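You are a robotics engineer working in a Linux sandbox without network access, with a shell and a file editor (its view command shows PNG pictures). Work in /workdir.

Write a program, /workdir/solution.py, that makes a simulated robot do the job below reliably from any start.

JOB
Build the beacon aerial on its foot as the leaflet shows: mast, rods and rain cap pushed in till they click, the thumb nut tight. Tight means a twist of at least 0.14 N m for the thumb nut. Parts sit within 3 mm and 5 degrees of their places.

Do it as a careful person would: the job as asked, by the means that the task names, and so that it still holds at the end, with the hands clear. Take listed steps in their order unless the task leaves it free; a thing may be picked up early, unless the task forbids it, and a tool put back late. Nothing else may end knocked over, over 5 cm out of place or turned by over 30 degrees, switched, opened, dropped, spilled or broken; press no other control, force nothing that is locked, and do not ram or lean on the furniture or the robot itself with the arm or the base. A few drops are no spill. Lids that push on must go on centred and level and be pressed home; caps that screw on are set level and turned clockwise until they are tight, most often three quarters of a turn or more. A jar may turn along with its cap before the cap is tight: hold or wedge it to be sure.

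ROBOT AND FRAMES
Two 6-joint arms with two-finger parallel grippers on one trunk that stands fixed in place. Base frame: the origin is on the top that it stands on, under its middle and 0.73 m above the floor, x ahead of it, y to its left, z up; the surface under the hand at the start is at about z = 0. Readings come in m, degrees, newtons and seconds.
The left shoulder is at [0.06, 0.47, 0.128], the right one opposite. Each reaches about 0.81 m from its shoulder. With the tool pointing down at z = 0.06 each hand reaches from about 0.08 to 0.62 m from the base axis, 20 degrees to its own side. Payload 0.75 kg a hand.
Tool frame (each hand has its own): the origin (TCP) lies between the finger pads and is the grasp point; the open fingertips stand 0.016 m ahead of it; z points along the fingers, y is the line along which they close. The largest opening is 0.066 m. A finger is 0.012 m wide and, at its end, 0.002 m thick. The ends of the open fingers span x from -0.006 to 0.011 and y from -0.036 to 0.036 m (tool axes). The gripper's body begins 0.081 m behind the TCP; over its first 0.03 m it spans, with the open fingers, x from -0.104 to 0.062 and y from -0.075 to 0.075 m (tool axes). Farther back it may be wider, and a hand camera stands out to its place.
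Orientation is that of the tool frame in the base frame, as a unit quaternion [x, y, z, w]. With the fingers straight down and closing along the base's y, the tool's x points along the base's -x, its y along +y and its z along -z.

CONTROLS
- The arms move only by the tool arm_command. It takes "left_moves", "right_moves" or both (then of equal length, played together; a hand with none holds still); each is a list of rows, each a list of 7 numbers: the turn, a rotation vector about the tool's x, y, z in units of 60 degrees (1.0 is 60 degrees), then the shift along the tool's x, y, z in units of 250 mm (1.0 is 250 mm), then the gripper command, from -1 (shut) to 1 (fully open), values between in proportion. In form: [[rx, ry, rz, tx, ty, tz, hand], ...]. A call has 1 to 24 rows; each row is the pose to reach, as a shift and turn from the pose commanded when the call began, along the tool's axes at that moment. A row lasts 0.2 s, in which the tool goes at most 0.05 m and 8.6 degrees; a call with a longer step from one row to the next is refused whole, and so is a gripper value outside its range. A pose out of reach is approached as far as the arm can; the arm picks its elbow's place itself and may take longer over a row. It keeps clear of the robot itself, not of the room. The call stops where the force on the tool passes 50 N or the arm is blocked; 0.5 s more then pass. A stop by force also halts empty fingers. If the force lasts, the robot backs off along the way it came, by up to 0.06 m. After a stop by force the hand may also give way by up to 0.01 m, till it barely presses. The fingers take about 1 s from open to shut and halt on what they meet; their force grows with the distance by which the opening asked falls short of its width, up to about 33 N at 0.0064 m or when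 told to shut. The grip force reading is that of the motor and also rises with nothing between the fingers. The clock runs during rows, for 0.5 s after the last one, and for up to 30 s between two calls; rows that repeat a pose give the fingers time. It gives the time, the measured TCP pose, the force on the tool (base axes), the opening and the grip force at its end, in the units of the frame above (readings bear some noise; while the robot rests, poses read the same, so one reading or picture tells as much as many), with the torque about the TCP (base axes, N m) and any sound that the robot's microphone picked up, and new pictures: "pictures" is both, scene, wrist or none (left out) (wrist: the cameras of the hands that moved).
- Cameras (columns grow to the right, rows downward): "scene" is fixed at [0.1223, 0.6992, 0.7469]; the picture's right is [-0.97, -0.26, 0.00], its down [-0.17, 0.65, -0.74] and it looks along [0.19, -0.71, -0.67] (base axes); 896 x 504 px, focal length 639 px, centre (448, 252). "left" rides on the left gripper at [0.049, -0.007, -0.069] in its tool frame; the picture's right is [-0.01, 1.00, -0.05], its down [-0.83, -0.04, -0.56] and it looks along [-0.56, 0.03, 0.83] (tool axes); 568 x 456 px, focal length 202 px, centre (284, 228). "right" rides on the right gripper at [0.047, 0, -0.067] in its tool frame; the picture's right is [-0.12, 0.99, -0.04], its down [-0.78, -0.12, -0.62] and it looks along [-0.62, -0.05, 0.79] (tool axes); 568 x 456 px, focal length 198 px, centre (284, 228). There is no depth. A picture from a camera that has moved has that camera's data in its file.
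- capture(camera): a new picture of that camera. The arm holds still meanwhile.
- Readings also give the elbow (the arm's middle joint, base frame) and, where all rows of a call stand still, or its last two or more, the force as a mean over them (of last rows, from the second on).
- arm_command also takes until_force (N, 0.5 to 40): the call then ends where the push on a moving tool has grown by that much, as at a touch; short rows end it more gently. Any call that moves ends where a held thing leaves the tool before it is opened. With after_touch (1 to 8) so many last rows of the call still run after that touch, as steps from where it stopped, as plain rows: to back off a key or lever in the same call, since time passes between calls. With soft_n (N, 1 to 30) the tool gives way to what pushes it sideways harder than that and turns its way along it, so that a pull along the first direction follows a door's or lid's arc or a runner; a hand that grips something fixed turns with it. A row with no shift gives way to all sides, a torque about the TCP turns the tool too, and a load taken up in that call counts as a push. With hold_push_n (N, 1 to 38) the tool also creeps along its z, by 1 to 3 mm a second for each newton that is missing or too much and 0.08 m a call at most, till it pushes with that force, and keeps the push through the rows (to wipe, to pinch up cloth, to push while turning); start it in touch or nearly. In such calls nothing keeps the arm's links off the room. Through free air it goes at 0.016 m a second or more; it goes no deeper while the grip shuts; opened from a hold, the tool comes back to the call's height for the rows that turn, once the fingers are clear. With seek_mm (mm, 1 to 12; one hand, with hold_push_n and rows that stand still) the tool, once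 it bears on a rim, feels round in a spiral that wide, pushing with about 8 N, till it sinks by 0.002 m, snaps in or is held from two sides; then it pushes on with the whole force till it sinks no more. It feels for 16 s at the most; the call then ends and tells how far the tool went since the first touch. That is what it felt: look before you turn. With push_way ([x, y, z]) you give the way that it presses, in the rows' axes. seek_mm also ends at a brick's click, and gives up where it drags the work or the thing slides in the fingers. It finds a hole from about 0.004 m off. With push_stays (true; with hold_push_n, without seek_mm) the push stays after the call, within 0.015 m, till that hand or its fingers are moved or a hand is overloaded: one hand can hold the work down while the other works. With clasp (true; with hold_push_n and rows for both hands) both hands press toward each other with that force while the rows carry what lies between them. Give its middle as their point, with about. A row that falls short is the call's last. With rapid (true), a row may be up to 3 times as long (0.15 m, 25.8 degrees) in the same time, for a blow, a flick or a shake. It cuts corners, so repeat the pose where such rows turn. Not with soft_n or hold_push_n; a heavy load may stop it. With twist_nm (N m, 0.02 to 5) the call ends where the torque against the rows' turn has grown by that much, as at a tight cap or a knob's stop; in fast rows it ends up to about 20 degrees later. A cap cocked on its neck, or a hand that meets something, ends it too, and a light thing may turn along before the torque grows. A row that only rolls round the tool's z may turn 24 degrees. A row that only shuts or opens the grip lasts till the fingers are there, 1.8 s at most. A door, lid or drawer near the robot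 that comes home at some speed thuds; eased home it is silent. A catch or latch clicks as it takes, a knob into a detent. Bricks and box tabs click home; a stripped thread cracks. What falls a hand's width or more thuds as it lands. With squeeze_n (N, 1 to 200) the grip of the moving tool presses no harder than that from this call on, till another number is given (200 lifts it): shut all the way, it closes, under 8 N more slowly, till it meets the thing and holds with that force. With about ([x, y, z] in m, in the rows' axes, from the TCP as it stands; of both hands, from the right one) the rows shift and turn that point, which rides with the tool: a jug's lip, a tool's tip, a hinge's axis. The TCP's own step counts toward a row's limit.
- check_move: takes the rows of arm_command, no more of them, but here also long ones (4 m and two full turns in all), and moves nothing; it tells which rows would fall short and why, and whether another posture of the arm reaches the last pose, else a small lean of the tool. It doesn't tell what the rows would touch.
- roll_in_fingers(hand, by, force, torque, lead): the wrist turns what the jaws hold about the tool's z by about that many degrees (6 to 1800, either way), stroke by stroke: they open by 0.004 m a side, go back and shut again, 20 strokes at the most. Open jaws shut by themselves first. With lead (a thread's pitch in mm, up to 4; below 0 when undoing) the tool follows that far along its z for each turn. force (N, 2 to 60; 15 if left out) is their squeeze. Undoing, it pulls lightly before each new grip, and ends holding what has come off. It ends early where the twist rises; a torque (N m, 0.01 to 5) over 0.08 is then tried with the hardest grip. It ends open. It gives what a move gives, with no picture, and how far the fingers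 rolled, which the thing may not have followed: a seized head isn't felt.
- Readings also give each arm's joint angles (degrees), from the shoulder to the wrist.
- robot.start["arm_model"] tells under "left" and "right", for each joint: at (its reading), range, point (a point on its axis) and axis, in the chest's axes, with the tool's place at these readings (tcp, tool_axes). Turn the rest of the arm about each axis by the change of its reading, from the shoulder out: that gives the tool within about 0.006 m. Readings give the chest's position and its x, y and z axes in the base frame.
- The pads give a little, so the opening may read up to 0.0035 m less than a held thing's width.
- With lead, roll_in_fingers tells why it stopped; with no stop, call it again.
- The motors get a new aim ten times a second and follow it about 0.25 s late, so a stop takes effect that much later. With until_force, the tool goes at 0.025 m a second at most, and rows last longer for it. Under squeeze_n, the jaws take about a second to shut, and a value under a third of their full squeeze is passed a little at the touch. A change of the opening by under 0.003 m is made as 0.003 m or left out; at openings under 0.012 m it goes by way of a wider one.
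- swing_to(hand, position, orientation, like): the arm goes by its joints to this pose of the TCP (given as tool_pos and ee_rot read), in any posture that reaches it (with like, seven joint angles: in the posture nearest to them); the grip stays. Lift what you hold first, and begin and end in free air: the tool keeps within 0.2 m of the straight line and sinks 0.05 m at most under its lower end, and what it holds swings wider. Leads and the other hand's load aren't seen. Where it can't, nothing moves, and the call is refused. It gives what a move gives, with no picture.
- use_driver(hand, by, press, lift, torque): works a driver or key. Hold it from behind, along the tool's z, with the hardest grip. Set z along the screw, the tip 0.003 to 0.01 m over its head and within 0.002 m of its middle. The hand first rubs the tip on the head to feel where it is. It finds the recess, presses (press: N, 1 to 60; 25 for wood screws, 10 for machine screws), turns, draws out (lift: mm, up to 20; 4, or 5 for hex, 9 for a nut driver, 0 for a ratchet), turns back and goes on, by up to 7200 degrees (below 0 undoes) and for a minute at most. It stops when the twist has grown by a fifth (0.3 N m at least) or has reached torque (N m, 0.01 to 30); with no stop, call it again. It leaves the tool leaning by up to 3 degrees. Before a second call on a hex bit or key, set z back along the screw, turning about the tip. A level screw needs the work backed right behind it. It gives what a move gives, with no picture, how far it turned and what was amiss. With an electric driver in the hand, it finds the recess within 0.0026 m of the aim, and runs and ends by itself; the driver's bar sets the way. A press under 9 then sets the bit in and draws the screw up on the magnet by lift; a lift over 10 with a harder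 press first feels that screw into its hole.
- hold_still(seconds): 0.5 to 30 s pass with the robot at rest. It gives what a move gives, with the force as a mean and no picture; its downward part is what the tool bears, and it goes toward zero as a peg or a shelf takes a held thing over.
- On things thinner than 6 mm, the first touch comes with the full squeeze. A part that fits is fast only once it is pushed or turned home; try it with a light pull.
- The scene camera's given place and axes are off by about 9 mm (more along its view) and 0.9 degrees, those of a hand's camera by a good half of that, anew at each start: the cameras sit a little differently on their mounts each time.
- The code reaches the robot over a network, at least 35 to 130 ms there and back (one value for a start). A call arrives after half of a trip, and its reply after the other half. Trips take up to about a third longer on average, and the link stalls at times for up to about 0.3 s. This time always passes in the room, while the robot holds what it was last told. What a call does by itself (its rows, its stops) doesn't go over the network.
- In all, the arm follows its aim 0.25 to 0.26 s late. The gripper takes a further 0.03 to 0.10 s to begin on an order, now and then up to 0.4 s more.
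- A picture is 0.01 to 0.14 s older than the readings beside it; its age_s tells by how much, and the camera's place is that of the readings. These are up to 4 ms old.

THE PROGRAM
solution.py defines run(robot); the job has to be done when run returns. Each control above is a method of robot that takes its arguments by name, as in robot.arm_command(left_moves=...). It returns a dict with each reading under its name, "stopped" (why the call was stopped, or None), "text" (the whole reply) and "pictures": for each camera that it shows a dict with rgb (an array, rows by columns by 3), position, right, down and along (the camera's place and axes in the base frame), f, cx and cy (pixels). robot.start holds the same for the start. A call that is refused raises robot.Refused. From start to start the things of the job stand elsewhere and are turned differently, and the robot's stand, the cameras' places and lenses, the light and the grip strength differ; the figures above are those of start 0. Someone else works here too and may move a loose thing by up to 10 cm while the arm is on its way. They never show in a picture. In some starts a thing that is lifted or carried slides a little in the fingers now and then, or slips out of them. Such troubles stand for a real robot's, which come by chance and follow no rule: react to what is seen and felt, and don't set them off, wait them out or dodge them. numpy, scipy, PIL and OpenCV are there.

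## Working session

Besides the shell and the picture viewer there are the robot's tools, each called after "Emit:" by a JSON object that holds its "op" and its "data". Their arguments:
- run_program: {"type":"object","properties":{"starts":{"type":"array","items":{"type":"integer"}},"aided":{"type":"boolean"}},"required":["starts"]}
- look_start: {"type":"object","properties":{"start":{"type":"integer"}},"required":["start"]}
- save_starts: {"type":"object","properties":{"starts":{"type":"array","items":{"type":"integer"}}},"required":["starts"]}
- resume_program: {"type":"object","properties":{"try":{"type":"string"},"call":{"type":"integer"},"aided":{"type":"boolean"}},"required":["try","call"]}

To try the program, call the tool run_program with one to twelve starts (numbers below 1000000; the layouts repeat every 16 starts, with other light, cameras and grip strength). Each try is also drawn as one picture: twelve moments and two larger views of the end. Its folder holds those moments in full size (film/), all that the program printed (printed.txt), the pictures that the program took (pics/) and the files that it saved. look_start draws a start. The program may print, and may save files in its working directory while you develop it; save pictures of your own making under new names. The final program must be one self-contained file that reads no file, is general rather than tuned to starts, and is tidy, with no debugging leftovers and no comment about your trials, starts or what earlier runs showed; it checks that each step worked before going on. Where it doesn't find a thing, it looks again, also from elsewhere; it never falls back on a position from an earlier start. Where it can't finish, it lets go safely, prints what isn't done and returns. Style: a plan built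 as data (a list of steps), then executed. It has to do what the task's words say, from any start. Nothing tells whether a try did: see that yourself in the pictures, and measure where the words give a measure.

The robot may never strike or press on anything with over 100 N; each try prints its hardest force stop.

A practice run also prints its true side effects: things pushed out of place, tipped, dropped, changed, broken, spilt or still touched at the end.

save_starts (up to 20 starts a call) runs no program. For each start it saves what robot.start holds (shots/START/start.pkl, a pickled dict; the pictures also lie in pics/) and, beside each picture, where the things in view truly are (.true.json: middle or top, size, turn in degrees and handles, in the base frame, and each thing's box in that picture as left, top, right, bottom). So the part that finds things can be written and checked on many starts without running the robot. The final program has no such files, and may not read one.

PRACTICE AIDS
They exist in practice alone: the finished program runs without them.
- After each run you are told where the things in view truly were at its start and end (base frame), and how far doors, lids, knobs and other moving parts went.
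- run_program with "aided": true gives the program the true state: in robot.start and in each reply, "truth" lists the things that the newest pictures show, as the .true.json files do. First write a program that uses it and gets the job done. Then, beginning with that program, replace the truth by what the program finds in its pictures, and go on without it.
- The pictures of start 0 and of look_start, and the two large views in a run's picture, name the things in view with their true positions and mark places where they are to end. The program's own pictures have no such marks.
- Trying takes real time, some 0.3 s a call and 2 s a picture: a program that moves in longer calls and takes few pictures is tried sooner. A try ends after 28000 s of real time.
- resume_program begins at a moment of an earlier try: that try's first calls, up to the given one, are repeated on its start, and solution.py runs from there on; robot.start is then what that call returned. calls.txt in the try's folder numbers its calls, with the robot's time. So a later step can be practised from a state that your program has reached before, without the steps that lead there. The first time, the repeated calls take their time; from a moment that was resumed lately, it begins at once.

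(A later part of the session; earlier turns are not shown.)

```bash
cd /workdir && cat src/geo.py src/shape.py src/fit.py src/parts.py
```

```text
import re
from copy import copy
from dataclasses import dataclass
from itertools import islice, product

import cv2
import numpy as np
from scipy.spatial.transform import Rotation

rad = np.radians
X, Y, Z = np.eye(3)
DOWN = np.diag([-1.0, 1.0, -1.0])
EDGE_NOISE = 0.7


def turn(vector):
    return cv2.Rodrigues(np.asarray(vector, float))[0]


def turn_vector(matrix):
    return Rotation.from_matrix(matrix[:3, :3]).as_rotvec()


def pose(place=(0, 0, 0), axes=np.eye(3)):
    result = np.eye(4)
    result[:3, :3], result[:3, 3] = axes, place
    return result


def inverse(frame):
    return pose(-frame[:3, :3].T @ frame[:3, 3], frame[:3, :3].T)


def apply(frame, points):
    return np.asarray(points) @ frame[:3, :3].T + frame[:3, 3]


def norm(vectors):
    return np.linalg.norm(vectors, axis=-1)


def unit(vectors):
    return vectors / np.maximum(norm(vectors), 1e-12)[..., None]


def wrap(angle):
    return (angle + np.pi) % (2 * np.pi) - np.pi


class Shape:
    """Square and round solids stacked along z, with flat marks on them, given in mm."""

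    def __init__(self, solids, marks=(), scale=1.0):
        self.scale, k = scale, scale / 1000
        self.solids = [(kind, half * k, low * k, high * k) for kind, half, low, high in solids]
        self.marks = [(kind, half * k, np.multiply(place, k), np.array(normal, float))
                      for kind, half, place, normal in marks]

    def edges(self, eye, step):
        """Points on the outlines as seen from eye, with their directions."""
        pieces = [loop(*mark, step) for mark in self.marks]
        for kind, half, low, high in self.solids:
            pieces += [loop(kind, half, Z * z, Z, step) for z in (low, high)]
            if kind == "square":
                angles, radius = rad([45, 135, 225, 315]), half * np.sqrt(2)
            else:
                spread = np.arccos(half / max(norm(eye[:2]), half))
                angles, radius = np.arctan2(eye[1], eye[0]) + np.array([-spread, spread]), half
            for angle in angles:
                corner = radius * np.array([np.cos(angle), np.sin(angle), 0])
                pieces.append(line(corner + Z * low, corner + Z * high, step * max(1, (high - low) / (10 * half))))
        return [np.vstack(column) for column in zip(*pieces)]

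    def hides(self, eye, points):
        """Which points lie behind or inside the solids."""
        rays = points - eye
        rays = np.where(np.abs(rays) < 1e-9, 1e-9, rays)
        hidden = np.zeros(len(points), bool)
        for kind, half, low, high in self.solids:
            half, low, high = half - 1e-4, low + 1e-4, high - 1e-4
            a, b = ([-half, -half, low] - eye) / rays, ([half, half, high] - eye) / rays
            enter, leave = np.minimum(a, b).max(1), np.maximum(a, b).min(1)
            if kind == "round":
                square = (rays[:, :2] ** 2).sum(1)
                middle = -(rays[:, :2] @ eye[:2]) / square
                spread = np.sqrt(np.maximum(middle ** 2 - (eye[:2] @ eye[:2] - half ** 2) / square, 0))
                enter, leave = np.maximum(enter, middle - spread), np.minimum(leave, middle + spread)
            hidden |= (enter < leave) & (enter < 1) & (leave > 0)
        return hidden

    def distance(self, points):
        """How far the points lie outside the solids."""
        flat = {"square": np.abs(points[:, :2]).max(1), "round": norm(points[:, :2])}
        return np.min([np.maximum(flat[kind] - half, np.maximum(low - points[:, 2], points[:, 2] - high))
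                       for kind, half, low, high in self.solids], 0)


def line(start, end, step):
    count = max(2, int(norm(end - start) / step))
    return start + np.outer((np.arange(count) + 0.5) / count, end - start), np.tile(unit(end - start), (count, 1))


def loop(kind, half, place, normal, step):
    u = X if abs(normal[0]) < 0.5 else Y
    v = np.cross(normal, u)
    if kind == "square":
        corners = [place + half * (a * u + b * v) for a, b in ((1, 1), (-1, 1), (-1, -1), (1, -1))]
        sides = [line(corners[i - 1], corners[i], step) for i in range(4)]
        return [np.vstack(column) for column in zip(*sides)]
    angles = np.linspace(0, 2 * np.pi, max(4, int(2 * np.pi * half / step)), endpoint=False)
    cos, sin = np.cos(angles)[:, None], np.sin(angles)[:, None]
    return place + half * (cos * u + sin * v), cos * v - sin * u


class Picture:
    """One picture with its lens. Points are given in the camera's frame."""

    def __init__(self, data):
        self.rgb = cv2.GaussianBlur(np.asarray(data["rgb"], np.float32), (0, 0), 0.6)
        self.focal, self.centre = data["f"], np.array([data["cx"], data["cy"]]) - 0.5
        self.size = np.array(self.rgb.shape[1::-1])
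        axes = Rotation.from_matrix(np.column_stack([data["right"], data["down"], data["along"]]))
        self.stated = pose(data["position"], axes.as_matrix())
        self.free = np.ones(self.rgb.shape[:2], np.uint8)

    def pixels(self, points):
        return self.centre + self.focal * points[..., :2] / np.maximum(points[..., 2:], 1e-3)

    def rays(self, pixels):
        flat = (np.asarray(pixels) - self.centre) / self.focal
        return np.concatenate([flat, np.ones_like(flat[..., :1])], -1)

    def normals(self, points, directions):
        along = unit(self.pixels(points + 1e-4 * directions) - self.pixels(points))
        return along[:, ::-1] * [1, -1]

    def shows(self, pixels):
        inside = ((pixels > 3) & (pixels < self.size - 4)).all(-1)
        spot = np.clip(np.rint(pixels), 0, self.size - 1).astype(int)
        return inside & (self.free[spot[..., 1], spot[..., 0]] > 0)

    def colours(self, pixels):
        grid = np.asarray(pixels, np.float32)
        found = cv2.remap(self.rgb, grid.reshape(len(grid), -1, 2), None, cv2.INTER_LINEAR,
                          borderMode=cv2.BORDER_REPLICATE)
        return found.reshape(grid.shape[:-1] + (3,))

    def crossings(self, pixels, normals, reach):
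        """Offsets and strengths of the colour steps along each normal."""
        offsets = np.arange(-reach - 1, reach + 1.25, 0.5)
        grid = pixels[:, None] + offsets[:, None] * normals[:, None]
        aside = (normals[:, ::-1] * [1, -1])[:, None]
        profile = sum(self.colours(grid + k * aside) for k in (-1.2, -0.4, 0.4, 1.2)) / 4
        slope = norm(profile[:, 2:] - profile[:, :-2]) / np.sqrt(3)
        before, here, after = slope[:, :-2], slope[:, 1:-1], slope[:, 2:]
        strength = here * np.sqrt(140 / (40 + profile[:, 2:-2].mean(2)))
        peak = (here >= before) & (here > after) & (strength > 0.35 * cv2.dilate(strength, np.ones((1, 11), np.uint8)))
        shift = 0.25 * (after - before) / np.maximum(2 * here - before - after, 1e-6)
        return offsets[2:-2] + np.where(peak, shift, 0), np.where(peak, strength, 0)


class Fingers:
    """Both fingers at one opening, in the tool frame. Corners are (x, outward, z) in mm."""

    OUTLINES = (((8.2, 0.05, 16), (0.4, 0.05, 16)), ((-1.3, 0.3, 14), (-22.7, 6.16, -44.5)),
                ((9.4, 2.0, 15), (15.3, 15.05, -14.5)))
    HULL = ((9.2, 0, 16), (-0.6, 0, 16), (9.2, 1.6, 16), (23.4, 33, -55), (-30, 8.2, -65), (15, 8.2, -65), (15, 40, -65))

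    def __init__(self, width):
        self.width, self.scale = width, 1.0

    def corners(self, corners, side):
        return (np.array(corners) / 1000 + Y * self.width / 2) * [1, side, 1]

    def edges(self, eye, step):
        pieces = [line(*self.corners(ends, side), step / 2) for side in (1, -1) for ends in self.OUTLINES]
        return [np.vstack(column) for column in zip(*pieces)]

    def hides(self, eye, points):
        return np.zeros(len(points), bool)

    def cover(self, picture, tool):
        """Marks the pixels that the fingers take up."""
        for side in (1, -1):
            outline = picture.pixels(apply(tool, self.corners(self.HULL, side)))
            cv2.fillConvexPoly(picture.free, cv2.convexHull(np.rint(outline).astype(np.int32)), 0)
        picture.free = cv2.erode(picture.free, np.ones((7, 7), np.uint8))


def nudge(step):
    return pose(step[:3], turn(step[3:]))


def twist(frame):
    return np.r_[frame[:3, 3], turn_vector(frame)]


def adjoint(frame):
    """Carries a small shift and turn from a frame to the frame it is given in."""
    axes = frame[:3, :3]
    return np.block([[axes, np.cross(frame[:3, 3], axes.T).T], [np.zeros((3, 3)), axes]])


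def spread(mm, degrees):
    """Covariance of a pose from its standard deviations."""
    return np.diag(np.r_[np.ones(3) * mm / 1000, np.ones(3) * rad(degrees)] ** 2)


def carried(covariance, frame):
    return adjoint(frame) @ covariance @ adjoint(frame).T


def visible(picture, points, bodies):
    seen = (points[:, 2] > 0.015) & picture.shows(picture.pixels(points))
    for shape, frame in bodies:
        back = inverse(frame)
        seen[seen] = ~shape.hides(back[:3, 3], apply(back, points[seen]))
    return seen


def outline(picture, shape, frame, blockers=(), spacing=4):
    """The visible edge points of a shape, with their normals in the picture. Blockers are (shape, frame) pairs."""
    points, directions = shape.edges(inverse(frame)[:3, 3], max(norm(frame[:3, 3]), 0.07) * spacing / picture.focal)
    points, directions = apply(frame, points), directions @ frame[:3, :3].T
    seen = visible(picture, points, [(shape, frame), *blockers]) & (norm(np.cross(unit(points), directions)) > 0.15)
    return points[seen], picture.normals(points[seen], directions[seen])


def pixel_rates(picture, points, frame):
    """How the points' pixels move with a small shift and turn of their frame."""
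    rates = np.zeros((len(points), 2, 3))
    rates[:, 0, 0] = rates[:, 1, 1] = 1
    rates[:, :, 2] = -points[:, :2] / points[:, 2:]
    rates = rates @ frame[:3, :3] * (picture.focal / points[:, 2])[:, None, None]
    return np.concatenate([rates, np.cross(apply(inverse(frame), points)[:, None], rates)], 2)


def coarse_step(picture, pixels, normals, rates, prior):
    """Searches the prior's range for the step that lays most edge points on edges."""
    root = np.linalg.cholesky(prior)
    _, gains, modes = np.linalg.svd(rates @ root / np.sqrt(len(rates)), full_matrices=False)
    basis = root @ modes.T
    reach = int(np.clip(4 * gains[0] + 4, 6, 60))
    _, strength = picture.crossings(pixels, normals, reach)
    evidence = (strength ** 2 / (strength ** 2 + 40)).astype(np.float32)
    shifts, rows = (rates @ basis).astype(np.float32), np.arange(len(pixels))[:, None]
    draws = np.random.default_rng(0)
    tries = 1.3 * draws.standard_normal((6, 2500))
    tries[:, 0] = 0
    width = max(1.5, gains[0] / 3)
    while True:
        size = 2 * int(width) + 1
        field = cv2.GaussianBlur(cv2.dilate(evidence, np.ones((1, size), np.uint8)), (4 * size + 1, 1), 1.2 * width)
        field[:, [0, -1]] = 0
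        columns = np.clip(2 * (shifts @ tries.astype(np.float32) + reach) + 0.5, 0, field.shape[1] - 1).astype(int)
        order = np.argsort(0.004 * (tries ** 2).sum(0) - field[rows, columns].mean(0))
        if width < 0.8:
            return basis @ tries[:, order[0]]
        best = tries[:, order[:20]]
        jitter = np.minimum(0.6 * width / gains, 0.5)[:, None] * draws.standard_normal((6, 600))
        tries, width = np.hstack([best, np.tile(best, 30) + jitter]), width * 0.7


@dataclass
class Fit:
    """A pose in the camera's frame, what the picture alone knows of it, and the share of edges found."""

    frame: np.ndarray
    information: np.ndarray
    share: float
    count: int
    size: float


def fit(picture, shape, guess, prior, blockers=()):
    """Lays the edges of a shape on those in the picture."""
    frame, result = guess, Fit(guess, np.zeros((6, 6)), 0.0, 0, shape.scale)
    pull = np.linalg.inv(prior)
    for width in (None, 1.6, 0.9, 0.6):
        points, normals = outline(picture, shape, frame, blockers, 3 if width else 4)
        if len(points) < 10:
            return result
        pixels = picture.pixels(points)
        rates = np.einsum("ni,nij->nj", normals, pixel_rates(picture, points, frame))
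        if width is None:
            frame = frame @ nudge(coarse_step(picture, pixels, normals, rates, prior))
            continue
        offsets, strength = picture.crossings(pixels, normals, 4)
        trust = np.where(strength > 1.5, strength / (strength + 6), 0)
        step, rows, gone = np.zeros(6), np.arange(len(points)), twist(inverse(guess) @ frame)
        for _ in range(5):
            misses = offsets - (rates @ step)[:, None]
            weights = trust / (1 + (misses / width) ** 2) ** 2
            pick = weights.argmax(1)
            weighted = rates.T * weights[rows, pick] / EDGE_NOISE ** 2
            step = np.linalg.solve(weighted @ rates + pull, weighted @ offsets[rows, pick] - pull @ gone)
        frame = frame @ nudge(step)
        found = (np.abs(misses[rows, pick]) < 0.8) & (strength[rows, pick] > 2.5)
        result = Fit(frame, weighted @ rates, found.mean(), int(found.sum()), shape.scale)
    return result


SIDES_OF_HUB = (X, Y, -X, -Y)
ROD = [("round", 2.4, 0.8, 12.1), ("round", 6.4, 12.1, 39.9)]
SOLIDS = {
    "foot": [("square", 55, 0, 6), ("round", 19.8, 6, 38), ("square", 7, 38, 86)],
    "reflector hub": [("square", 25, 0, 26)],
    "feed hub": [("square", 25, 0, 26), ("round", 17, 26, 32)],
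    "mast": [("square", 11, 0, 100.5), ("square", 7, 100.5, 123), ("round", 2.8, 123, 145)],
    "block": [("square", 25, 0, 8), ("square", 7, 8, 22)],
    "thumb nut": [("round", 7, 0, 7.5), ("round", 13, 7.5, 16)],
    "rain cap": [("round", 21, 0, 26)],
    "reflector rod": ROD + [("round", 4, 39.9, 177.5)],
    "dipole rod": ROD + [("round", 4, 39.9, 157.5)],
}
MARKS = {
    "foot": [("round", 2.8, (x, y, 9), Z) for x in (43, -43) for y in (43, -43)],
    "reflector hub": [("square", 7.3, 26 * Z, Z)],
    "feed hub": [("round", 3, 25 * side + 13 * Z, side) for side in SIDES_OF_HUB],
    "thumb nut": [("round", 2.4, 16 * Z, Z)],
    "reflector rod": [("round", 1.6, 0 * Z, Z)],
    "dipole rod": [("round", 1.6, 0 * Z, Z)],
}
# Ranges of brightness, red over green and green over blue, as logarithms against the table's colour.
TINTS = {
    "grey": ((-1.4, -0.3, -0.45), (0.5, 0.02, 0.0)),
    "black": ((-2.8, -0.3, -0.45), (0.1, 0.06, 0.03)),
    "white": ((0.1, -0.3, -0.45), (1.3, 0.04, 0.08)),
    "silver": ((-0.6, -0.3, -0.45), (1.3, 0.06, 0.1)),
    "paper": ((-0.7, -0.3, -0.45), (1.0, 0.0, -0.02)),
    "brass": ((-1.0, -0.2, 0.07), (1.0, 0.35, 1.3)),
    "plug": ((-1.0, -0.2, -0.03), (1.0, 0.25, 1.3)),
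    "orange": ((-0.5, 0.13, 0.1), (0.9, 1.1, 3.0)),
    "red": ((-0.9, 0.28, -0.5), (0.8, 1.8, 0.8)),
}
RING = np.array([turn(Z * rad(angle))[0] for angle in range(0, 360, 45)])
PATCHES = {
    "foot": {"grey": 38 * RING + 6 * Z},
    "reflector hub": {"black": 18 * RING + 26 * Z},
    "feed hub": {"white": 22 * RING + 26 * Z},
    "mast": {"silver": 9 * RING[::2] + 100 * Z},
    "thumb nut": {"brass": 8 * RING + 16 * Z},
    "rain cap": {"orange": 13 * RING + 24 * Z},
    "reflector rod": {"black": np.outer([18, 24, 30, 36], Z), "plug": np.outer([3, 5, 7], Z)},
    "dipole rod": {"red": np.outer([17, 19, 30, 60], Z), "plug": np.outer([3, 5, 7], Z)},
}


def kind_of(name):
    return name.rstrip(" 0123456789")


def is_rod(name):
    return kind_of(name).endswith("rod")


def is_round(name):
    return SOLIDS[kind_of(name)][0][0] == "round"


def spun(angle):
    return pose(axes=turn(Z * angle))


def nearest_spin(name, frame, other):
    """The turn about the thing's own axis that leaves it looking the same and brings frame nearest to other."""
    between = frame[:3, :3].T @ other[:3, :3]
    angle = np.arctan2(between[1, 0] - between[0, 1], between[0, 0] + between[1, 1])
    return spun(angle if is_round(name) else np.round(angle / rad(90)) * rad(90))
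```

```bash
cd /workdir && cat src/arm.py src/belief.py src/view.py
```

```text
def box_points(low, high, gap):
    counts = np.ceil((np.subtract(high, low)) / gap).astype(int) + 1
    grid = np.stack(np.meshgrid(*map(np.linspace, low, high, counts)), -1).reshape(-1, 3)
    return grid[((grid == low) | (grid == high)).any(1)] / 1000


HAND_BOXES = (((-46, -75, -100), (22, 75, -78)), ((-32, -38, -160), (32, 38, -100)), ((-25, -32, -225), (25, 32, -160)),
              ((-120, -28, -145), (-40, 28, -92)))
HAND_POINTS = np.vstack([box_points(low, high, 19) for low, high in HAND_BOXES])
CAMERA_POINTS = box_points((-11, -11, -22), (11, 11, 0), 11)
FINGER_SECTIONS = ((16, -0.6, 9.2, 0, 1.6), (8, -3.5, 10.8, 0.8, 5), (0, -6.5, 12.4, 1.6, 9), (-14, -12, 15, 3, 15),
                   (-30, -18, 18, 5, 28), (-46, -24, 20, 6, 32), (-64, -30, 20, 8, 32))
FINGER_POINTS = [(x, out, z) for z, back, front, inner, outer in FINGER_SECTIONS
                 for x in (back, (back + front) / 2, front) for out in (inner, outer)]
OPEN = 0.066


class Arm:
    """Kinematics of one arm, and what was last read from it and asked of it."""

    ELBOW_BEND = np.arctan(0.2)
    SAG = rad([0, 0.8, 0.2, 0, 0, 0])
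    STIFFNESS = np.array([55, 265, 230, 70, 130, 50])
    EASY = rad([[-140, -80, 28, -100, 15, -168], [140, 66, 170, 100, 121, 168]])

    def __init__(self, side, start):
        model = start["arm_model"][side]
        chain = np.vstack([np.array(model["point"])[[1, 3, 5]], model["tcp"]])
        self.side, self.sign = side, 1 if side == "left" else -1
        self.shoulder = chain[0] + start["chest position"]
        self.lengths = norm(np.diff(chain, axis=0))
        self.take(start)
        self.commanded, self.opening, self.holds = self.read, OPEN, None
        self.friction, self.wound = rad([0.15, 0.55, 0.25, 0.15, 0.15, 0.15]), np.zeros(6)
        self.mount = inverse(self.read) @ Picture(start["pictures"][side]).stated

    def take(self, reply):
        side, mirror = self.side, -self.sign
        self.read = pose(reply[f"{side}_tool_pos"], Rotation.from_quat(reply[f"{side}_ee_rot"]).as_matrix())
        self.angles = rad(np.delete(reply[f"{side}_joint angles"], 2)) * [mirror, 1, 1, mirror, 1, mirror]
        self.width, self.force = reply[f"{side}_width"], np.array(reply[f"{side}_wrist_force"])

    def order(self, tool):
        """Notes a command, and how far it winds each joint up against its friction."""
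        self.wound = np.clip(self.wound + self.solve(tool) - self.solve(self.commanded), -self.friction, self.friction)
        self.commanded = pose(tool[:3, 3], turn(turn_vector(tool)))

    def unstrained(self):
        """The command under which the arm would rest where it is."""
        return self.forward(self.solve(self.read) - self.SAG)

    def chain(self, angles):
        """The tool's pose, and a point and the axis of each joint."""
        upper, fore, hand = self.lengths
        waist = turn(Z * angles[0])
        elbow = self.shoulder + waist @ turn(Y * (angles[1] + self.ELBOW_BEND))[:, 2] * upper
        forearm = waist @ turn(Y * (angles[1] + angles[2])) @ turn(Z * angles[3])
        wrist = elbow + forearm[:, 2] * fore
        tool = forearm @ turn(Y * angles[4]) @ turn(Z * angles[5])
        points = np.array([self.shoulder, self.shoulder, elbow, wrist, wrist, wrist])
        axes = np.array([Z, waist[:, 1], waist[:, 1], forearm[:, 2], forearm[:, 1], tool[:, 2]])
        return pose(wrist + tool[:, 2] * hand, tool), points, axes

    def forward(self, angles):
        return self.chain(angles)[0]

    def rates(self, angles):
        """Shift and turn of the tool, in its own axes, for each joint."""
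        tool, points, axes = self.chain(angles)
        return np.hstack([np.cross(axes, tool[:3, 3] - points) @ tool[:3, :3], axes @ tool[:3, :3]]).T

    def solve(self, tool):
        """Joint angles for a pose; a pose out of reach gives the stretched arm."""
        upper, fore, hand = self.lengths
        wrist = tool[:3, 3] - tool[:3, 2] * hand - self.shoulder
        reach = np.clip(norm(wrist), 0.05, upper + fore - 1e-6)
        waist = np.arctan2(wrist[1], wrist[0])
        lift = np.arctan2(norm(wrist[:2]), wrist[2]) - np.arccos((upper ** 2 + reach ** 2 - fore ** 2) / (2 * upper * reach))
        bend = np.arccos((reach ** 2 - upper ** 2 - fore ** 2) / (2 * upper * fore))
        rest = (turn(Z * waist) @ turn(Y * (lift + bend))).T @ tool[:3, :3]
        return np.array([waist, lift - self.ELBOW_BEND, bend + self.ELBOW_BEND, np.arctan2(rest[1, 2], rest[0, 2]),
                         np.arccos(np.clip(rest[2, 2], -1, 1)), np.arctan2(rest[2, 1], -rest[2, 0])])

    def ease(self, angles):
        """Degrees left to the nearest joint limit, or till the hand's bracket meets the forearm."""
        bracket = max(rad(140) - abs(angles[5]), rad(98) - angles[4])
        return np.degrees(min((angles - self.EASY[0]).min(), (self.EASY[1] - angles).min(), bracket))

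    def raised(self, tool, height):
        """The pose lifted to that height, and drawn toward the shoulder if the arm would have to stretch."""
        tool = pose(Z * max(height - tool[2, 3], 0)) @ tool
        wrist = tool[:3, 3] - tool[:3, 2] * self.lengths[2] - self.shoulder
        excess = norm(wrist[:2]) - np.sqrt(max((0.99 * self.lengths[:2].sum()) ** 2 - wrist[2] ** 2, 0.01))
        return pose(-max(excess, 0) * unit(wrist * [1, 1, 0])) @ tool

    def body(self, tool, opening):
        """Points on the hand and forearm, each with the room it needs around it."""
        _, joints, _ = self.chain(self.solve(tool))
        fingers = [Fingers(opening).corners(FINGER_POINTS, side) for side in (1, -1)]
        groups = [(apply(tool, np.vstack(fingers)), 0.0), (apply(tool, HAND_POINTS), 0.009),
                  (apply(tool @ self.mount, CAMERA_POINTS), 0.005), (np.linspace(joints[2], joints[3], 12), 0.04)]
        return np.vstack([points for points, _ in groups]), np.concatenate([np.full(len(p), r) for p, r in groups])


class Belief:
    """A Kalman filter over the arms' errors, the size of the kit and the poses of the things.

    Poses are in the base frame with z counted from the table; that of a held thing is in its tool's frame.
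    """

    ARM_ERRORS = np.r_[rad([1.2, 0.8, 1.0, 2.5, 2.5, 2.5]), 0.002, 0.002, 0.006, rad([0.35] * 3)]
    DRIFT = spread(0.7, 0.2)

    def __init__(self, arms):
        self.values, self.slots, self.covariance, self.seen_from = {}, {}, np.zeros((0, 0)), {}
        self.put("size", np.array([0.97]), np.array([[0.025 ** 2]]))
        for arm in arms:
            self.put(arm.side, np.zeros(12), np.diag(self.ARM_ERRORS ** 2))
            self.put(f"{arm.side} drift", np.zeros(6), self.DRIFT)
            self.seen_from[arm.side] = arm.read

    def __getitem__(self, name):
        return self.values[name]

    @property
    def things(self):
        return [name for name, value in self.values.items() if value.ndim == 2]

    @property
    def mm(self):
        """A millimetre of the drawing, in metres."""
        return self["size"][0] / 1000

    def shape(self, name):
        return Shape(SOLIDS[kind_of(name)], MARKS.get(kind_of(name), ()), self["size"][0])

    def put(self, name, value, covariance):
        if name not in self.slots:
            self.slots[name] = slice(len(self.covariance), len(self.covariance) + len(covariance))
            self.covariance = np.pad(self.covariance, (0, len(covariance)))
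        self.values[name] = value
        self.loosen(name, covariance, keep=0)

    def adopt(self, name, sightings):
        """Starts afresh on a loose thing from its sightings, the best of them first."""
        place = sightings[0].place
        if is_rod(name):
            self.put(name, place, spread(10, 6))
        else:
            level = pose([*place[:2, 3], REST_HEIGHTS.get(name, 0) * self.mm]) @ spun(np.arctan2(place[1, 0], place[0, 0]))
            self.put(name, level, spread([30, 30, 0.2], [1.5, 1.5, 10] if name == "mast" else [0.1, 0.1, 10]))
        for sighting in sightings:
            self.moved(sighting.view.arm)
            self.learn(sighting.view.arm, name, sighting.fit, 30)

    def loosen(self, name, covariance, keep=1.0):
        slot = self.slots[name]
        self.covariance[slot] *= keep
        self.covariance[:, slot] *= keep
        self.covariance[slot, slot] += covariance

    def tool(self, arm):
        """Where the tool truly is."""
        errors = self[arm.side]
        bent = arm.read @ inverse(arm.forward(arm.angles)) @ arm.forward(arm.angles + errors[:6])
        return pose(errors[6:9]) @ bent @ pose(axes=turn(errors[9:])) @ nudge(self[f"{arm.side} drift"])

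    def angles(self, arm, tool):
        """The joint readings at which the tool truly has that pose."""
        errors = self[arm.side]
        hand = pose(axes=turn(errors[9:])) @ nudge(self[f"{arm.side} drift"])
        return arm.solve(pose(-errors[6:9]) @ tool @ inverse(hand)) - errors[:6]

    def camera(self, arm):
        return self.tool(arm) @ arm.mount

    def moved(self, arm):
        """Forgets the local part of the arm's error by as much as it has moved since its last picture."""
        gone, name = twist(inverse(self.seen_from[arm.side]) @ arm.read), f"{arm.side} drift"
        keep = 0.97 * np.exp(-norm(gone[:3]) / 0.25 - norm(gone[3:]) / 1.2)
        self.values[name] = keep * self[name]
        self.loosen(name, (1 - keep ** 2) * self.DRIFT, keep)
        self.seen_from[arm.side] = arm.read

    def in_view(self, arm, name):
        """The thing's pose in the arm's camera, and how that changes with each estimate."""
        held = arm.holds == name
        from_tool = self[name] if held else inverse(self.tool(arm)) @ self[name]
        seen = inverse(arm.mount) @ from_tool
        rates = np.zeros((6, len(self.covariance)))
        rates[:, self.slots[name]] = np.eye(6)
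        rates[:3, self.slots["size"]] = inverse(seen)[:3, 3:] / self["size"]
        if not held:
            carry = -adjoint(inverse(from_tool))
            rates[:, self.slots[arm.side]] = np.hstack([carry @ arm.rates(arm.angles), carry[:, :3] @ arm.read[:3, :3].T, carry[:, 3:]])
            rates[:, self.slots[f"{arm.side} drift"]] = carry
        return seen, rates

    def doubt(self, arm, name):
        """Covariance of the thing's pose in the arm's camera."""
        rates = self.in_view(arm, name)[1]
        return rates @ self.covariance @ rates.T

    def learn(self, arm, name, found, limit=np.inf):
        """Takes in a fit, unless it is too far from what was expected."""
        guess, rates = self.in_view(arm, name)
        spin = nearest_spin(name, found.frame, guess)
        information = adjoint(spin).T @ found.information @ adjoint(spin) * 30 / (30 + found.count)
        seen = pose(found.frame[:3, 3] * self["size"] / found.size, found.frame[:3, :3]) @ spin
        surprise = -twist(inverse(seen) @ guess)
        weight = information @ np.linalg.inv(np.eye(6) + (self.doubt(arm, name) + spread(0.08, 0.08)) @ information)
        if surprise @ weight @ surprise > limit:
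            return False
        gain = self.covariance @ rates.T @ weight
        self.covariance -= gain @ rates @ self.covariance
        self.covariance = (self.covariance + self.covariance.T) / 2
        for key in self.values:
            step = gain[self.slots[key]] @ surprise
            self.values[key] = self[key] @ nudge(step) if self[key].ndim == 2 else self[key] + step
        return True


CELL = 0.0015
TABLE = np.stack(np.meshgrid(np.arange(-0.08, 0.72, CELL), np.arange(-0.64, 0.6, CELL), [0], indexing="ij"), -1)[:, :, 0]
REST_HEIGHTS = {"mast": 8, "reflector rod": 20, "dipole rod": 20}
LYING = pose(axes=turn(Y * rad(90)))


class View:
    """A picture from a hand's camera, with the arm as it stood."""

    def __init__(self, belief, arm, data):
        self.belief, self.arm, self.picture = belief, copy(arm), Picture(data)
        Fingers(arm.width).cover(self.picture, inverse(arm.mount))
        pixels = self.pixels(TABLE[60:400:6, 160:700:6]).reshape(-1, 2)
        shown = pixels[self.picture.shows(pixels)]
        self.wood = np.median(self.picture.colours(shown) if len(shown) else self.picture.rgb[0], 0)

    @property
    def camera(self):
        return self.belief.camera(self.arm)

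    def pixels(self, points):
        return self.picture.pixels(apply(inverse(self.camera), points))

    def tinted(self, colour, pixels):
        red, green, blue = np.moveaxis(np.log((self.picture.colours(pixels) + 4) / (self.wood + 4)), -1, 0)
        tints = np.maximum(red, blue), red - green, green - blue
        return np.all([(least < tint) & (tint < most) for tint, least, most in zip(tints, *TINTS[colour])], 0)

    def match(self, points, directions, patches, headings):
        """How well a level outline and its colour patches fit, for each heading and every second cell of the table."""
        pixels = self.pixels(TABLE + Z * np.median(points[:, 2]))
        shown = self.picture.shows(pixels)
        plan = cv2.GaussianBlur(np.log(self.picture.colours(pixels) + 30), (0, 0), 0.6)
        slopes = [cv2.Sobel(plan, -1, *order, scale=1 / 8) for order in ((0, 1), (1, 0))]
        xx, xy, yy = ((slopes[i] * slopes[j]).mean(2) * shown for i, j in ((0, 0), (0, 1), (1, 1)))
        fields = {colour: cv2.dilate(np.uint8(self.tinted(colour, pixels) & shown), None) for colour in patches}
        for slant, angle in enumerate(rad(np.arange(0, 180, 15))):
            along = np.cos(angle) ** 2 * xx + np.sin(2 * angle) * xy + np.sin(angle) ** 2 * yy
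            fields[slant] = np.maximum(xx + yy - 5 * along, 0) / (xx + yy + 0.03 ** 2)
        margin, (rows, columns) = int(norm(points[:, :2]).max() / CELL) + 2, shown.shape
        fields = {key: np.pad((250 * field).astype(np.uint16), margin) for key, field in fields.items()}

        def mean_under(spots, heading, keys):
            cells = np.rint(apply(spun(heading), spots)[:, :2] / CELL).astype(int) + margin
            return sum(fields[key][row:row + rows:2, column:column + columns:2]
                       for (row, column), key in zip(cells, keys)) / np.float32(250 * len(cells))

        scores = []
        for heading in headings:
            slants = np.rint((np.arctan2(directions[:, 1], directions[:, 0]) + heading) / rad(15)).astype(int) % 12
            scores.append(mean_under(points, heading, slants))
            for colour, spots in patches.items():
                scores[-1] *= mean_under(spots, heading, [colour] * len(spots))
        return np.array(scores)

    def likely_places(self, kind):
        """The poses on the table at which such a thing fits best."""
        shape, mm = self.belief.shape(kind), self.belief.mm
        rest = pose(Z * REST_HEIGHTS.get(kind, 0) * mm) @ (LYING if is_rod(kind) else np.eye(4))
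        patches = {colour: apply(rest, spots * mm) for colour, spots in PATCHES[kind].items()}
        eye, height = apply(inverse(rest), 20 * Z), np.vstack(list(patches.values()))[0, 2]
        points, directions = shape.edges(eye, 0.012 if kind == "foot" else 0.0035)
        keep = ~shape.hides(eye, points)
        points, directions = apply(rest, points), directions @ rest[:3, :3].T
        keep &= (np.abs(points[:, 2] - height) < 0.0065) & (np.abs(directions[:, 2]) < 0.8) & (points[:, 0] < 0.09)
        headings = rad(np.arange(0, 360, 5) if is_rod(kind) else [0] if is_round(kind) else np.arange(0, 90, 6))
        scores = self.match(points[keep], directions[keep], patches, headings)
        best = scores.max(0)
        while best.max() > 0.22:
            row, column = np.unravel_index(best.argmax(), best.shape)
            yield pose(TABLE[2 * row, 2 * column]) @ spun(headings[scores[:, row, column].argmax()]) @ rest
            cv2.circle(best, (int(column), int(row)), 6, 0, -1)

    def sight(self, kind, place, prior):
        """Fits such a thing near a place; nothing if the place is out of view."""
        guess, shape = inverse(self.camera) @ place, self.belief.shape(kind)
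        if norm(guess[:3, 3]) > 0.52 or visible(self.picture, apply(guess, shape.edges(X, 0.005)[0]), []).mean() < 0.7:
            return None
        found = fit(self.picture, shape, guess, prior)
        for colour, spots in PATCHES[kind].items():
            found.share *= self.tinted(colour, self.picture.pixels(apply(found.frame, spots * self.belief.mm))).mean() >= 0.5
        return Sighting(self, found)

    def sightings(self, kind):
        """Everything in the picture that has the edges and the colour of such a thing."""
        for place in islice(self.likely_places(kind), 12 if is_rod(kind) or kind == "mast" else 3):
            sighting = self.sight(kind, place, self.range_doubt(place))
            if sighting and sighting.fit.share > 0.5:
                yield sighting

    def range_doubt(self, place):
        """Covariance of a pose that has been seen from here alone."""
        ray = np.r_[apply(inverse(place), self.camera[:3, 3]), 0, 0, 0]
        return spread(2, 3) + np.outer(ray, ray) * 0.025 ** 2


@dataclass
class Sighting:
    view: View
    fit: Fit

    @property
    def place(self):
        return self.view.camera @ self.fit.frame


def support(sightings):
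    return sum(max(sighting.fit.share - 0.55, -0.1) for sighting in sightings)


def same_spot(kind, place, other):
    if is_rod(kind):
        middle = apply(inverse(other) @ place, 0.08 * Z)
        return norm(middle[:2]) < 0.02 and abs(middle[2] - 0.08) < 0.15
    return norm(place[:3, 3] - other[:3, 3]) < 0.03


def find(kind, views, taken=()):
    """Yields, best first, the sightings of each such thing that the views agree on, apart from those at taken places."""
    leads, groups, taken = [], [], list(taken)
    for lead in sorted((s for view in views for s in view.sightings(kind)), key=lambda s: -s.fit.share):
        if len(leads) < (16 if is_rod(kind) else 4) and all(norm(lead.place[:3, 3] - p[:3, 3]) > 0.012 for p in leads):
            leads.append(lead.place)
            group = (view.sight(kind, lead.place, lead.view.range_doubt(lead.place)) for view in views)
            groups.append(sorted(filter(None, group), key=lambda s: -s.fit.share))
    for group in sorted(groups, key=support, reverse=True):
        if support(group) > 0.15 and not any(same_spot(kind, group[0].place, place) for place in taken):
            taken.append(group[0].place)
            yield [sighting for sighting in group if sighting.fit.share > 0.55]


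def find_leaflet(views):
    """The middle of the leaflet's lower edge, with x pointing behind it."""
    points, directions = line(-0.2 * Y + 0.003 * Z, 0.2 * Y + 0.003 * Z, 0.008)
    headings = rad(np.arange(-36, 36.1, 1.5))
    scores = sum(view.match(points, directions, {"paper": points + 0.01 * X}, headings) ** 0.5 for view in views)
    scores[:, TABLE[::2, 0, 0] < 0.35] = 0
    index, row, column = np.unravel_index(scores.argmax(), scores.shape)
    return pose(TABLE[2 * row, 2 * column]) @ spun(headings[index])
```

```bash
cd /workdir && cat src/room.py src/paths.py src/grasps.py; tail -60 runs/019_start4/log.txt
```

```text
ARM_BASE = Shape([("square", 102, 0, 20), ("round", 75, 0, 80), ("round", 60, 0, 165)])
POLE = Shape([("round", 56, 0, 45), ("round", 30, 0, 600)])
PARKED_HAND = Shape([("square", 85, 215, 500)])
BOARD = Shape([("square", 225, 0, 150)])
RACK_PIECE = Shape([("square", 45, 0, 20)])


def parking(arm):
    return pose((0.27, 0.52 * arm.sign, 0.25), DOWN)


class Room:
    """What the hands have to keep clear of."""

    def __init__(self, belief, arms):
        self.belief, self.arms, self.racks = belief, arms, []
        self.fixtures = [(POLE, np.eye(4))] + [(ARM_BASE, pose(arm.shoulder * [1, 1, 0])) for arm in arms]

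    def add_leaflet(self, edge):
        self.fixtures.append((BOARD, edge @ pose(axes=turn(Y * rad(112))) @ pose(-0.08 * X)))

    def add_holder(self, name):
        """Notes the block or the stretch of rack under a thing."""
        place = self.belief[name]
        if name == "mast":
            self.fixtures.append((self.belief.shape("block"), pose(-Z * place[2, 3]) @ place))
        elif is_rod(name):
            heading = spun(np.arctan2(place[1, 2], place[0, 2]))
            self.racks += [(RACK_PIECE, pose(apply(place, along * Z) * [1, 1, 0]) @ heading) for along in (0.1, 0.19)]

    def bodies(self, but=()):
        held = [arm.holds for arm in self.arms]
        return self.fixtures + [(self.belief.shape(name), self.belief[name])
                                for name in self.belief.things if name not in (*held, *but)]

    def clearance(self, arm, tools, opening, carrying=False):
        """The least distance from the hand, or what it carries, to anything but the table, for each pose."""
        clouds = [arm.body(tool, opening) for tool in tools]
        points, room = np.array([cloud for cloud, _ in clouds]), clouds[0][1]
        if carrying and arm.holds:
            load = apply(self.belief[arm.holds], self.belief.shape(arm.holds).edges(X, 0.006)[0])
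            points, room = np.hstack([points, [apply(tool, load) for tool in tools]]), np.pad(room, (0, len(load)))
        other = next(parking(each)[:3, 3] * [1, 1, 0] for each in self.arms if each is not arm)
        bodies = self.bodies() + [(PARKED_HAND, pose(other + ahead * X)) for ahead in (-0.1, 0.05)]
        gaps = distances(bodies, points.reshape(-1, 3)).reshape(len(tools), -1)
        return (gaps - room).min(1), (points[..., 2] - room).min(1)


def distances(bodies, points, enough=0.1):
    gaps = np.full(len(points), enough)
    for shape, frame in bodies:
        extent = max(np.hypot(1.42 * half, high) for _, half, _, high in shape.solids)
        near = norm(points - frame[:3, 3]) < extent + enough
        if near.any():
            gaps[near] = np.minimum(gaps[near], shape.distance(apply(inverse(frame), points[near])))
    return gaps


ROW_SHIFT, ROW_TURN = 0.045, rad(8.3)


def rows_needed(poses):
    steps = np.array([twist(inverse(a) @ b) for a, b in zip(poses, poses[1:])])
    return np.maximum(norm(steps[:, :3]) / ROW_SHIFT, norm(steps[:, 3:]) / ROW_TURN)


def straight(start, end, pace=1.0):
    """Poses one row apart from start, which is left out, to end."""
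    count, whole = int(rows_needed([start, end])[0] / pace) + 1, twist(inverse(start) @ end)
    return [start @ nudge(whole * (row + 1) / count) for row in range(count)]


def sweep(arm, start, end, height, roll_at):
    """Poses from start to end by the joints, no lower than height. The wrist rolls at that share of the way, if given."""
    stops = first, last = arm.solve(start), arm.solve(end)
    if roll_at is not None:
        halt = (first + roll_at * (last - first))[:5]
        stops = first, np.r_[halt, first[5]], np.r_[halt, last[5]], last
    poses = [start]
    for a, b in zip(stops, stops[1:]):
        count = int(8.4 * rows_needed([arm.forward(angles) for angles in np.linspace(a, b, 9)]).max()) + 2
        for angles in np.linspace(a, b, count)[1:]:
            poses += straight(poses[-1], arm.raised(arm.forward(angles), height))
    return poses[1:]


def route(room, arm, start, end):
    """The lowest way up, across and down from start to end that keeps clear of everything."""
    best, most = None, -np.inf
    for height, roll_at in product((0.1, 0.14, 0.18, 0.22, 0.26, 0.3, 0.34), (None, 0.5, 0, 1)):
        over_start, over_end = arm.raised(start, height), arm.raised(end, height)
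        up, down = straight(start, over_start, 0.8), straight(over_end, end, 0.6)
        across = sweep(arm, over_start, over_end, height, roll_at)
        gaps = np.minimum(*room.clearance(arm, [start, *up, *across, *down], arm.width, carrying=True))
        needed = np.r_[np.full(len(up), gaps[0] - 0.004), np.ones(len(across) + 1), np.full(len(down), gaps[-1] - 0.004)]
        spare = min((gaps - np.minimum(needed, 0.028)).min(), min(arm.ease(arm.solve(each)) + 3 for each in across) / 1000)
        if spare > most:
            best, most = up + across + down, spare
        if spare >= 0:
            break
    return best, most


@dataclass(eq=False)
class Grasp:
    """The tool's pose in a thing's frame, the thing's width there, and how well that suits the work."""

    tool: np.ndarray
    width: float
    merit: float

    @property
    def opening(self):
        return min(self.width + 0.019, OPEN)


GRIP_HEIGHTS = {"reflector hub": 13, "feed hub": 13, "mast": 80, "thumb nut": 10, "rain cap": 13}


def grasps(name, mm):
    """Rods are taken across the sleeve. Other things are taken with the camera low, to see under them."""
    width = 2 * max(half for _, half, _, _ in SOLIDS[kind_of(name)]) * mm
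    if is_rod(name):
        return [Grasp(pose(31 * mm * Z, turn(Y * rad(90 + lean))) @ spun(rad(flip)) @ pose((-0.003, 0, -depth / 1000)),
                      width, -abs(lean - 15) / 40 - flip / 300 - (depth - 8) / 25)
                for flip, lean, depth in product((0, 180), (-10, 2, 15, 28), (8, 12.5))]
    leans = {0: 0, 5: -0.3, 10: -0.7, 15: -1.2} if name == "thumb nut" else {0: -0.9, 15: -0.4, 30: 0, 42: -0.1}
    return [Grasp(pose(GRIP_HEIGHTS[name] * mm * Z, DOWN @ turn(-Y * rad(lean))) @ pose((-0.0043 * bool(lean), 0, -0.015)),
                  width, merit) for lean, merit in leans.items()]


@dataclass
class Berth:
    """A pose of a thing, and the shifts from it by which the hand comes and goes."""

    place: np.ndarray
    shifts: list


@dataclass
class Hold:
    """How an arm holds a thing at a berth."""

    arm: Arm
    grasp: Grasp
    spin: np.ndarray
    roll: float
    merit: float

    def merit_with(self, other):
        return self.merit + other.merit - 0.06 * abs(self.roll - other.roll)


def lying_berth(name, place):
    return Berth(place, [Z * (0.1 if name == "mast" else 0.055)])


def best_hold(room, arm, name, grasp, berth):
    """The best turn of the hand about the thing's axis; nothing if none will do."""
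    options = []
    for angle in range(0, 360, 15 if is_round(name) else 90):
        tool = berth.place @ spun(rad(angle)) @ grasp.tool
        if tool[2, 2] < -0.55:
            tools = [tool] + [pose(shift) @ tool for shift in berth.shifts]
            postures = [arm.solve(each) for each in tools]
            ease = min(map(arm.ease, postures))
            merit = grasp.merit - 1.2 * np.exp(-ease / 8) - 2 * tool[2, 1] ** 2 - 0.1 * abs(postures[0][3])
            if ease > 0:
                options.append((merit, angle, postures[0][5], tools))
    best = None
    for merit, angle, roll, tools in sorted(options, key=lambda option: -option[0]):
        if best and merit < best.merit:
            break
        gaps, heights = room.clearance(arm, tools, grasp.opening)
        merit -= 2 * np.exp(-gaps.min() / 0.004)
        if gaps.min() > 0.002 and heights.min() > 0.001 and not (best and merit < best.merit):
            best = Hold(arm, grasp, spun(rad(angle)), roll, merit)
    return best


def holds(room, name, choices, berth):
    """The holds that will do at a berth, best first, for (arm, grasp) choices."""
    found = (best_hold(room, arm, name, grasp, berth) for arm, grasp in choices)
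    return sorted(filter(None, found), key=lambda hold: -hold.merit)


def free_spots(room, name, near, apart):
    """Poses on the bare table, nearest to a point first, no nearer to the foot than apart."""
    shape, foot = room.belief.shape(name), room.belief["foot"][:3, 3]
    rest = pose(axes=turn(Y * rad(91))) @ pose((-0.0066, 0, -0.031)) if is_rod(name) else np.eye(4)
    points, bodies = shape.edges(X, 0.008)[0], room.bodies([name]) + room.racks
    centres = np.array(list(product(np.arange(0.1, 0.5, 0.025), np.arange(-0.45, 0.46, 0.025), [0])))
    centres = centres[(distances(bodies, centres) > 0.045) & (norm(centres - foot) > apart)]
    for centre in centres[np.argsort(norm(centres - near))]:
        for heading in range(0, 360 if is_rod(name) else 1 if is_round(name) else 90, 30):
            place = pose(centre) @ spun(rad(heading)) @ rest
            if distances(bodies, apply(place, points)).min() > 0.025 and apply(place, points)[:, 0].min() > 0.09:
                yield place


@dataclass
class Carry:
    """The holds with which a thing is taken and given, and the spot on the table where it is left, if any."""

    merit: float
    take: Hold
    give: Hold
    spot: np.ndarray = None


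def relays(room, name, takes, gives, spots):
    """Ways to put a thing on one of the spots, so that it can be taken from there with the grasp of one of gives."""
    for spot in islice(spots, 240):
        legs = []
        for ends in (takes, gives):
            pairs = ((end, best_hold(room, end.arm, name, end.grasp, lying_berth(name, spot))) for end in ends)
            legs += islice((Carry(end.merit_with(here), end, here) for end, here in pairs if here), 1)
        if len(legs) == 2:
            yield Carry(0.5 * legs[0].merit + legs[1].merit - 0.5, legs[0].take, legs[0].give, spot)


def plan_carry(room, name, berth, choosy):
    """The best way to take a thing to a berth, or to a spot on the table where it changes hands."""
    choices = list(product(room.arms, grasps(name, room.belief.mm)))
    takes, gives = holds(room, name, choices, lying_berth(name, room.belief[name])), holds(room, name, choices, berth)
    options = [Carry(take.merit_with(give), take, give) for take, give in product(takes, gives)
               if take.arm is give.arm and take.grasp is give.grasp]
    if takes and gives and not any(option.merit > 2 * gives[0].merit - 0.8 or not choosy for option in options):
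        options += islice(relays(room, name, takes, gives, free_spots(room, name, (0.2, 0, 0), 0)), 20)
    return max(options, key=lambda option: option.merit, default=None)
[345 476s] push gap 29.1 lat [ 0.1 -1.3  0. ] rot [0.  0.  0.1] F -0.7 of 0 [ 1.3 -3.1  0.7]
[346 477s] push gap 28.8 lat [-0.3 -0.4  0. ] rot [0.4 0.3 0.2] F -0.2 of 0 [ 1.2 -2.8  0.2]
[347 478s] push gap 24.0 lat [ 0.5 -1.9  0. ] rot [ 0.1 -0.2 -0.3] F -1.6 of 3 [ 2.6 -3.6  1.6]
[348 479s] push gap 21.9 lat [ 0.4 -2.3  0. ] rot [ 0.  -0.3 -0.4] F 0.0 of 2 [ 1.8 -4.   0. ]
[349 480s] push gap 21.2 lat [ 0.1 -1.5  0. ] rot [ 0.3 -0.1 -0.3] F 0.6 of 1 [ 2.1 -3.7 -0.6]
[350 481s] push gap 17.7 lat [ 0.2 -0.9  0. ] rot [ 0.4  0.1 -0.2] F 1.1 of 4 [-0.1 -2.3 -1.1]
[351 482s] push gap 15.9 lat [ 0.2 -0.9  0. ] rot [ 0.3 -0.  -0.2] F 1.2 of 3 [ 1.2 -2.3 -1.2]
[352 483s] push gap 15.1 lat [ 0.3 -0.9  0. ] rot [ 0.5  0.2 -0.2] F -0.3 of 2 [ 0.  -1.2  0.3]
[353 484s] push gap 11.9 lat [ 0.3 -1.   0. ] rot [ 0.3  0.3 -0.1] F -0.3 of 5 [-0.9  1.4  0.3]
[354 485s] push gap 8.7 lat [ 0.4 -0.9  0. ] rot [0.  0.  0.1] F 0.4 of 4 [-1.  -0.9 -0.4]
[355 486s] push gap 6.1 lat [ 0.3 -1.   0. ] rot [0.4 0.  0.1] F 0.6 of 3 [-0.6 -1.  -0.6]
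[356 487s] push gap 5.1 lat [ 0.2 -1.   0. ] rot [0.4 0.  0.1] F -0.4 of 2 [ 1.4 -2.4  0.4]
[357 488s] push gap 1.3 lat [ 0.3 -0.9  0. ] rot [ 0.3 -0.1 -0.1] F -0.5 of 5 [ 1.  -1.2  0.5]
[358 489s] push gap 0.3 lat [-0.1 -0.4  0. ] rot [0.6 0.1 0. ] F 9.1 of 4 [ 2.7 -3.6 -9.1]
[360 491s]   track feed hub ok 0.80/199 [-0.  0.  0.] [0. 0. 0.] s 0.962
[360 491s]   track mast ok 0.87/75 [0.2 0.4 0.5] [ 0. -0.  1.] s 0.962
[360 491s] SEATED feed hub [-0.4 -0.1  0.1] [-0.4  0.3 -0.3]
[363 495s]   track feed hub ok 0.74/169 [-0.1  0.3  0. ] [0.4 0.3 0. ] s 0.962
[363 495s]   track mast ok 0.89/34 [0.3 0.2 0.4] [ 0.4 -0.   0. ] s 0.962
[363 495s] RESULT feed hub [-0.4  0.6 -0.1] [-0.5  0.  -0. ]
[363 495s] CHECKPOINT 7
[363 495s] plan thumb nut left -1.1465583446436622 None
[365 500s]   track thumb nut ok 0.97/58 [ 0.3 -0.3 -4.7] [-0.6  2.2  0. ] s 0.962
[367 503s]   track thumb nut ok 0.90/71 [ 0.3 -0.1 -2. ] [-0.1  1.3 -0. ] s 0.962
[369 505s]   track thumb nut ok 0.81/74 [ 0.7  0.5 -1.7] [-0.4  0.9  0. ] s 0.962
[371 508s] grip thumb nut 23.2 of 25.0
[373 511s]   track thumb nut ok 0.83/49 [-0.7  0.5  0.5] [-1.   1.8  0. ] s 0.962
[375 516s]   track thumb nut ok 0.82/47 [-0.2 -0.1  0.4] [1.2 0.2 0. ] s 0.962
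[375 516s]   track feed hub ok 0.75/127 [0.4 0.4 1.4] [0.1 0.1 0. ] s 0.962
[377 518s]   track thumb nut ok 0.85/50 [ 0.3  0.1 -0.1] [-0.4 -1.9  0. ] s 0.962
[377 518s]   track feed hub ok 0.81/136 [-0.3  0.3  0.6] [0.1 0.1 0.1] s 0.962
[380 522s]   track thumb nut ok 0.78/46 [ 0.3 -0.  -0. ] [-0.7 -1.3  0. ] s 0.962
[380 522s]   track feed hub ok 0.81/131 [-0.3 -0.1  0.1] [0.2 0.1 0.1] s 0.962
[381 523s] inch gap 25.3 lat [-0.5  0.4 -0. ] F 0.4
[382 524s] inch gap 23.9 lat [-0.4  0.6 -0. ] F 0.6
[383 525s] inch gap 20.2 lat [-0. -0.  0.] F 1.5
[384 526s] inch gap 17.8 lat [ 0.1 -0.4  0. ] F 0.9
[385 527s] push gap 16.1 lat [-0.2 -0.1 -0. ] rot [ 0.1  0.  -0.1] F 0.9 of 0 [ 0.1 -0.8 -0.9]
[386 528s] push gap 15.4 lat [-0.1  0.3 -0. ] rot [ 0.1  0.  -0.1] F -0.2 of 0 [ 1.  -2.2  0.2]
[387 529s] push gap 14.4 lat [-0.2 -0.  -0. ] rot [ 0.1  0.  -0.1] F 0.2 of 0 [ 0.3 -1.7 -0.2]
[388 530s] push gap 12.4 lat [-0.1 -0.1 -0. ] rot [ 0.   0.1 -0.2] F 0.8 of 0 [-0.4 -1.6 -0.8]
[389 531s] push gap 8.9 lat [-0.1 -0.4  0. ] rot [ 0.   0.1 -0.2] F 0.1 of 0 [ 0.6 -1.  -0.1]
[390 532s] push gap 5.7 lat [-0.3  0.1 -0. ] rot [ 0.1  0.  -0.1] F 0.1 of 0 [ 0.5 -1.9 -0.1]
[391 533s] push gap 4.1 lat [-0.5  0.4 -0. ] rot [ 0.4  0.3 -0. ] F 2.2 of 0 [ 0.4  0.  -2.2]
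[392 534s] push gap 4.1 lat [-0.5  0.4 -0. ] rot [ 0.5  0.2 -0. ] F 2.6 of 0 [-0.3 -1.  -2.6]
[393 535s] push gap 4.1 lat [-0.5  0.3 -0. ] rot [0.7 0.5 0.2] F 6.6 of 3 [-0.3  1.3 -6.6]
[395 537s]   track thumb nut ok 0.85/50 [-0.   0.  -0.1] [-0.8  0.3 -0. ] s 0.962
[395 537s]   track feed hub ok 0.78/130 [-0.2  0.2  0. ] [-0.   0.1 -0.2] s 0.962
[395 537s] CHECKPOINT 100
[395 537s] CRASH Traceback (most recent call last):
  File "solution.py", line 1328, in run
    try: _run(robot)
         ~~~~^^^^^^^
  File "solution.py", line 1323, in run
    checkpoint(b,i); b.mount(PLAN[i])
                     ~~~~~~~^^^^^^^^^
  File "solution.py", line 1252, in mount
    raise Trouble("nut")
<run_path>.Trouble: nut
```

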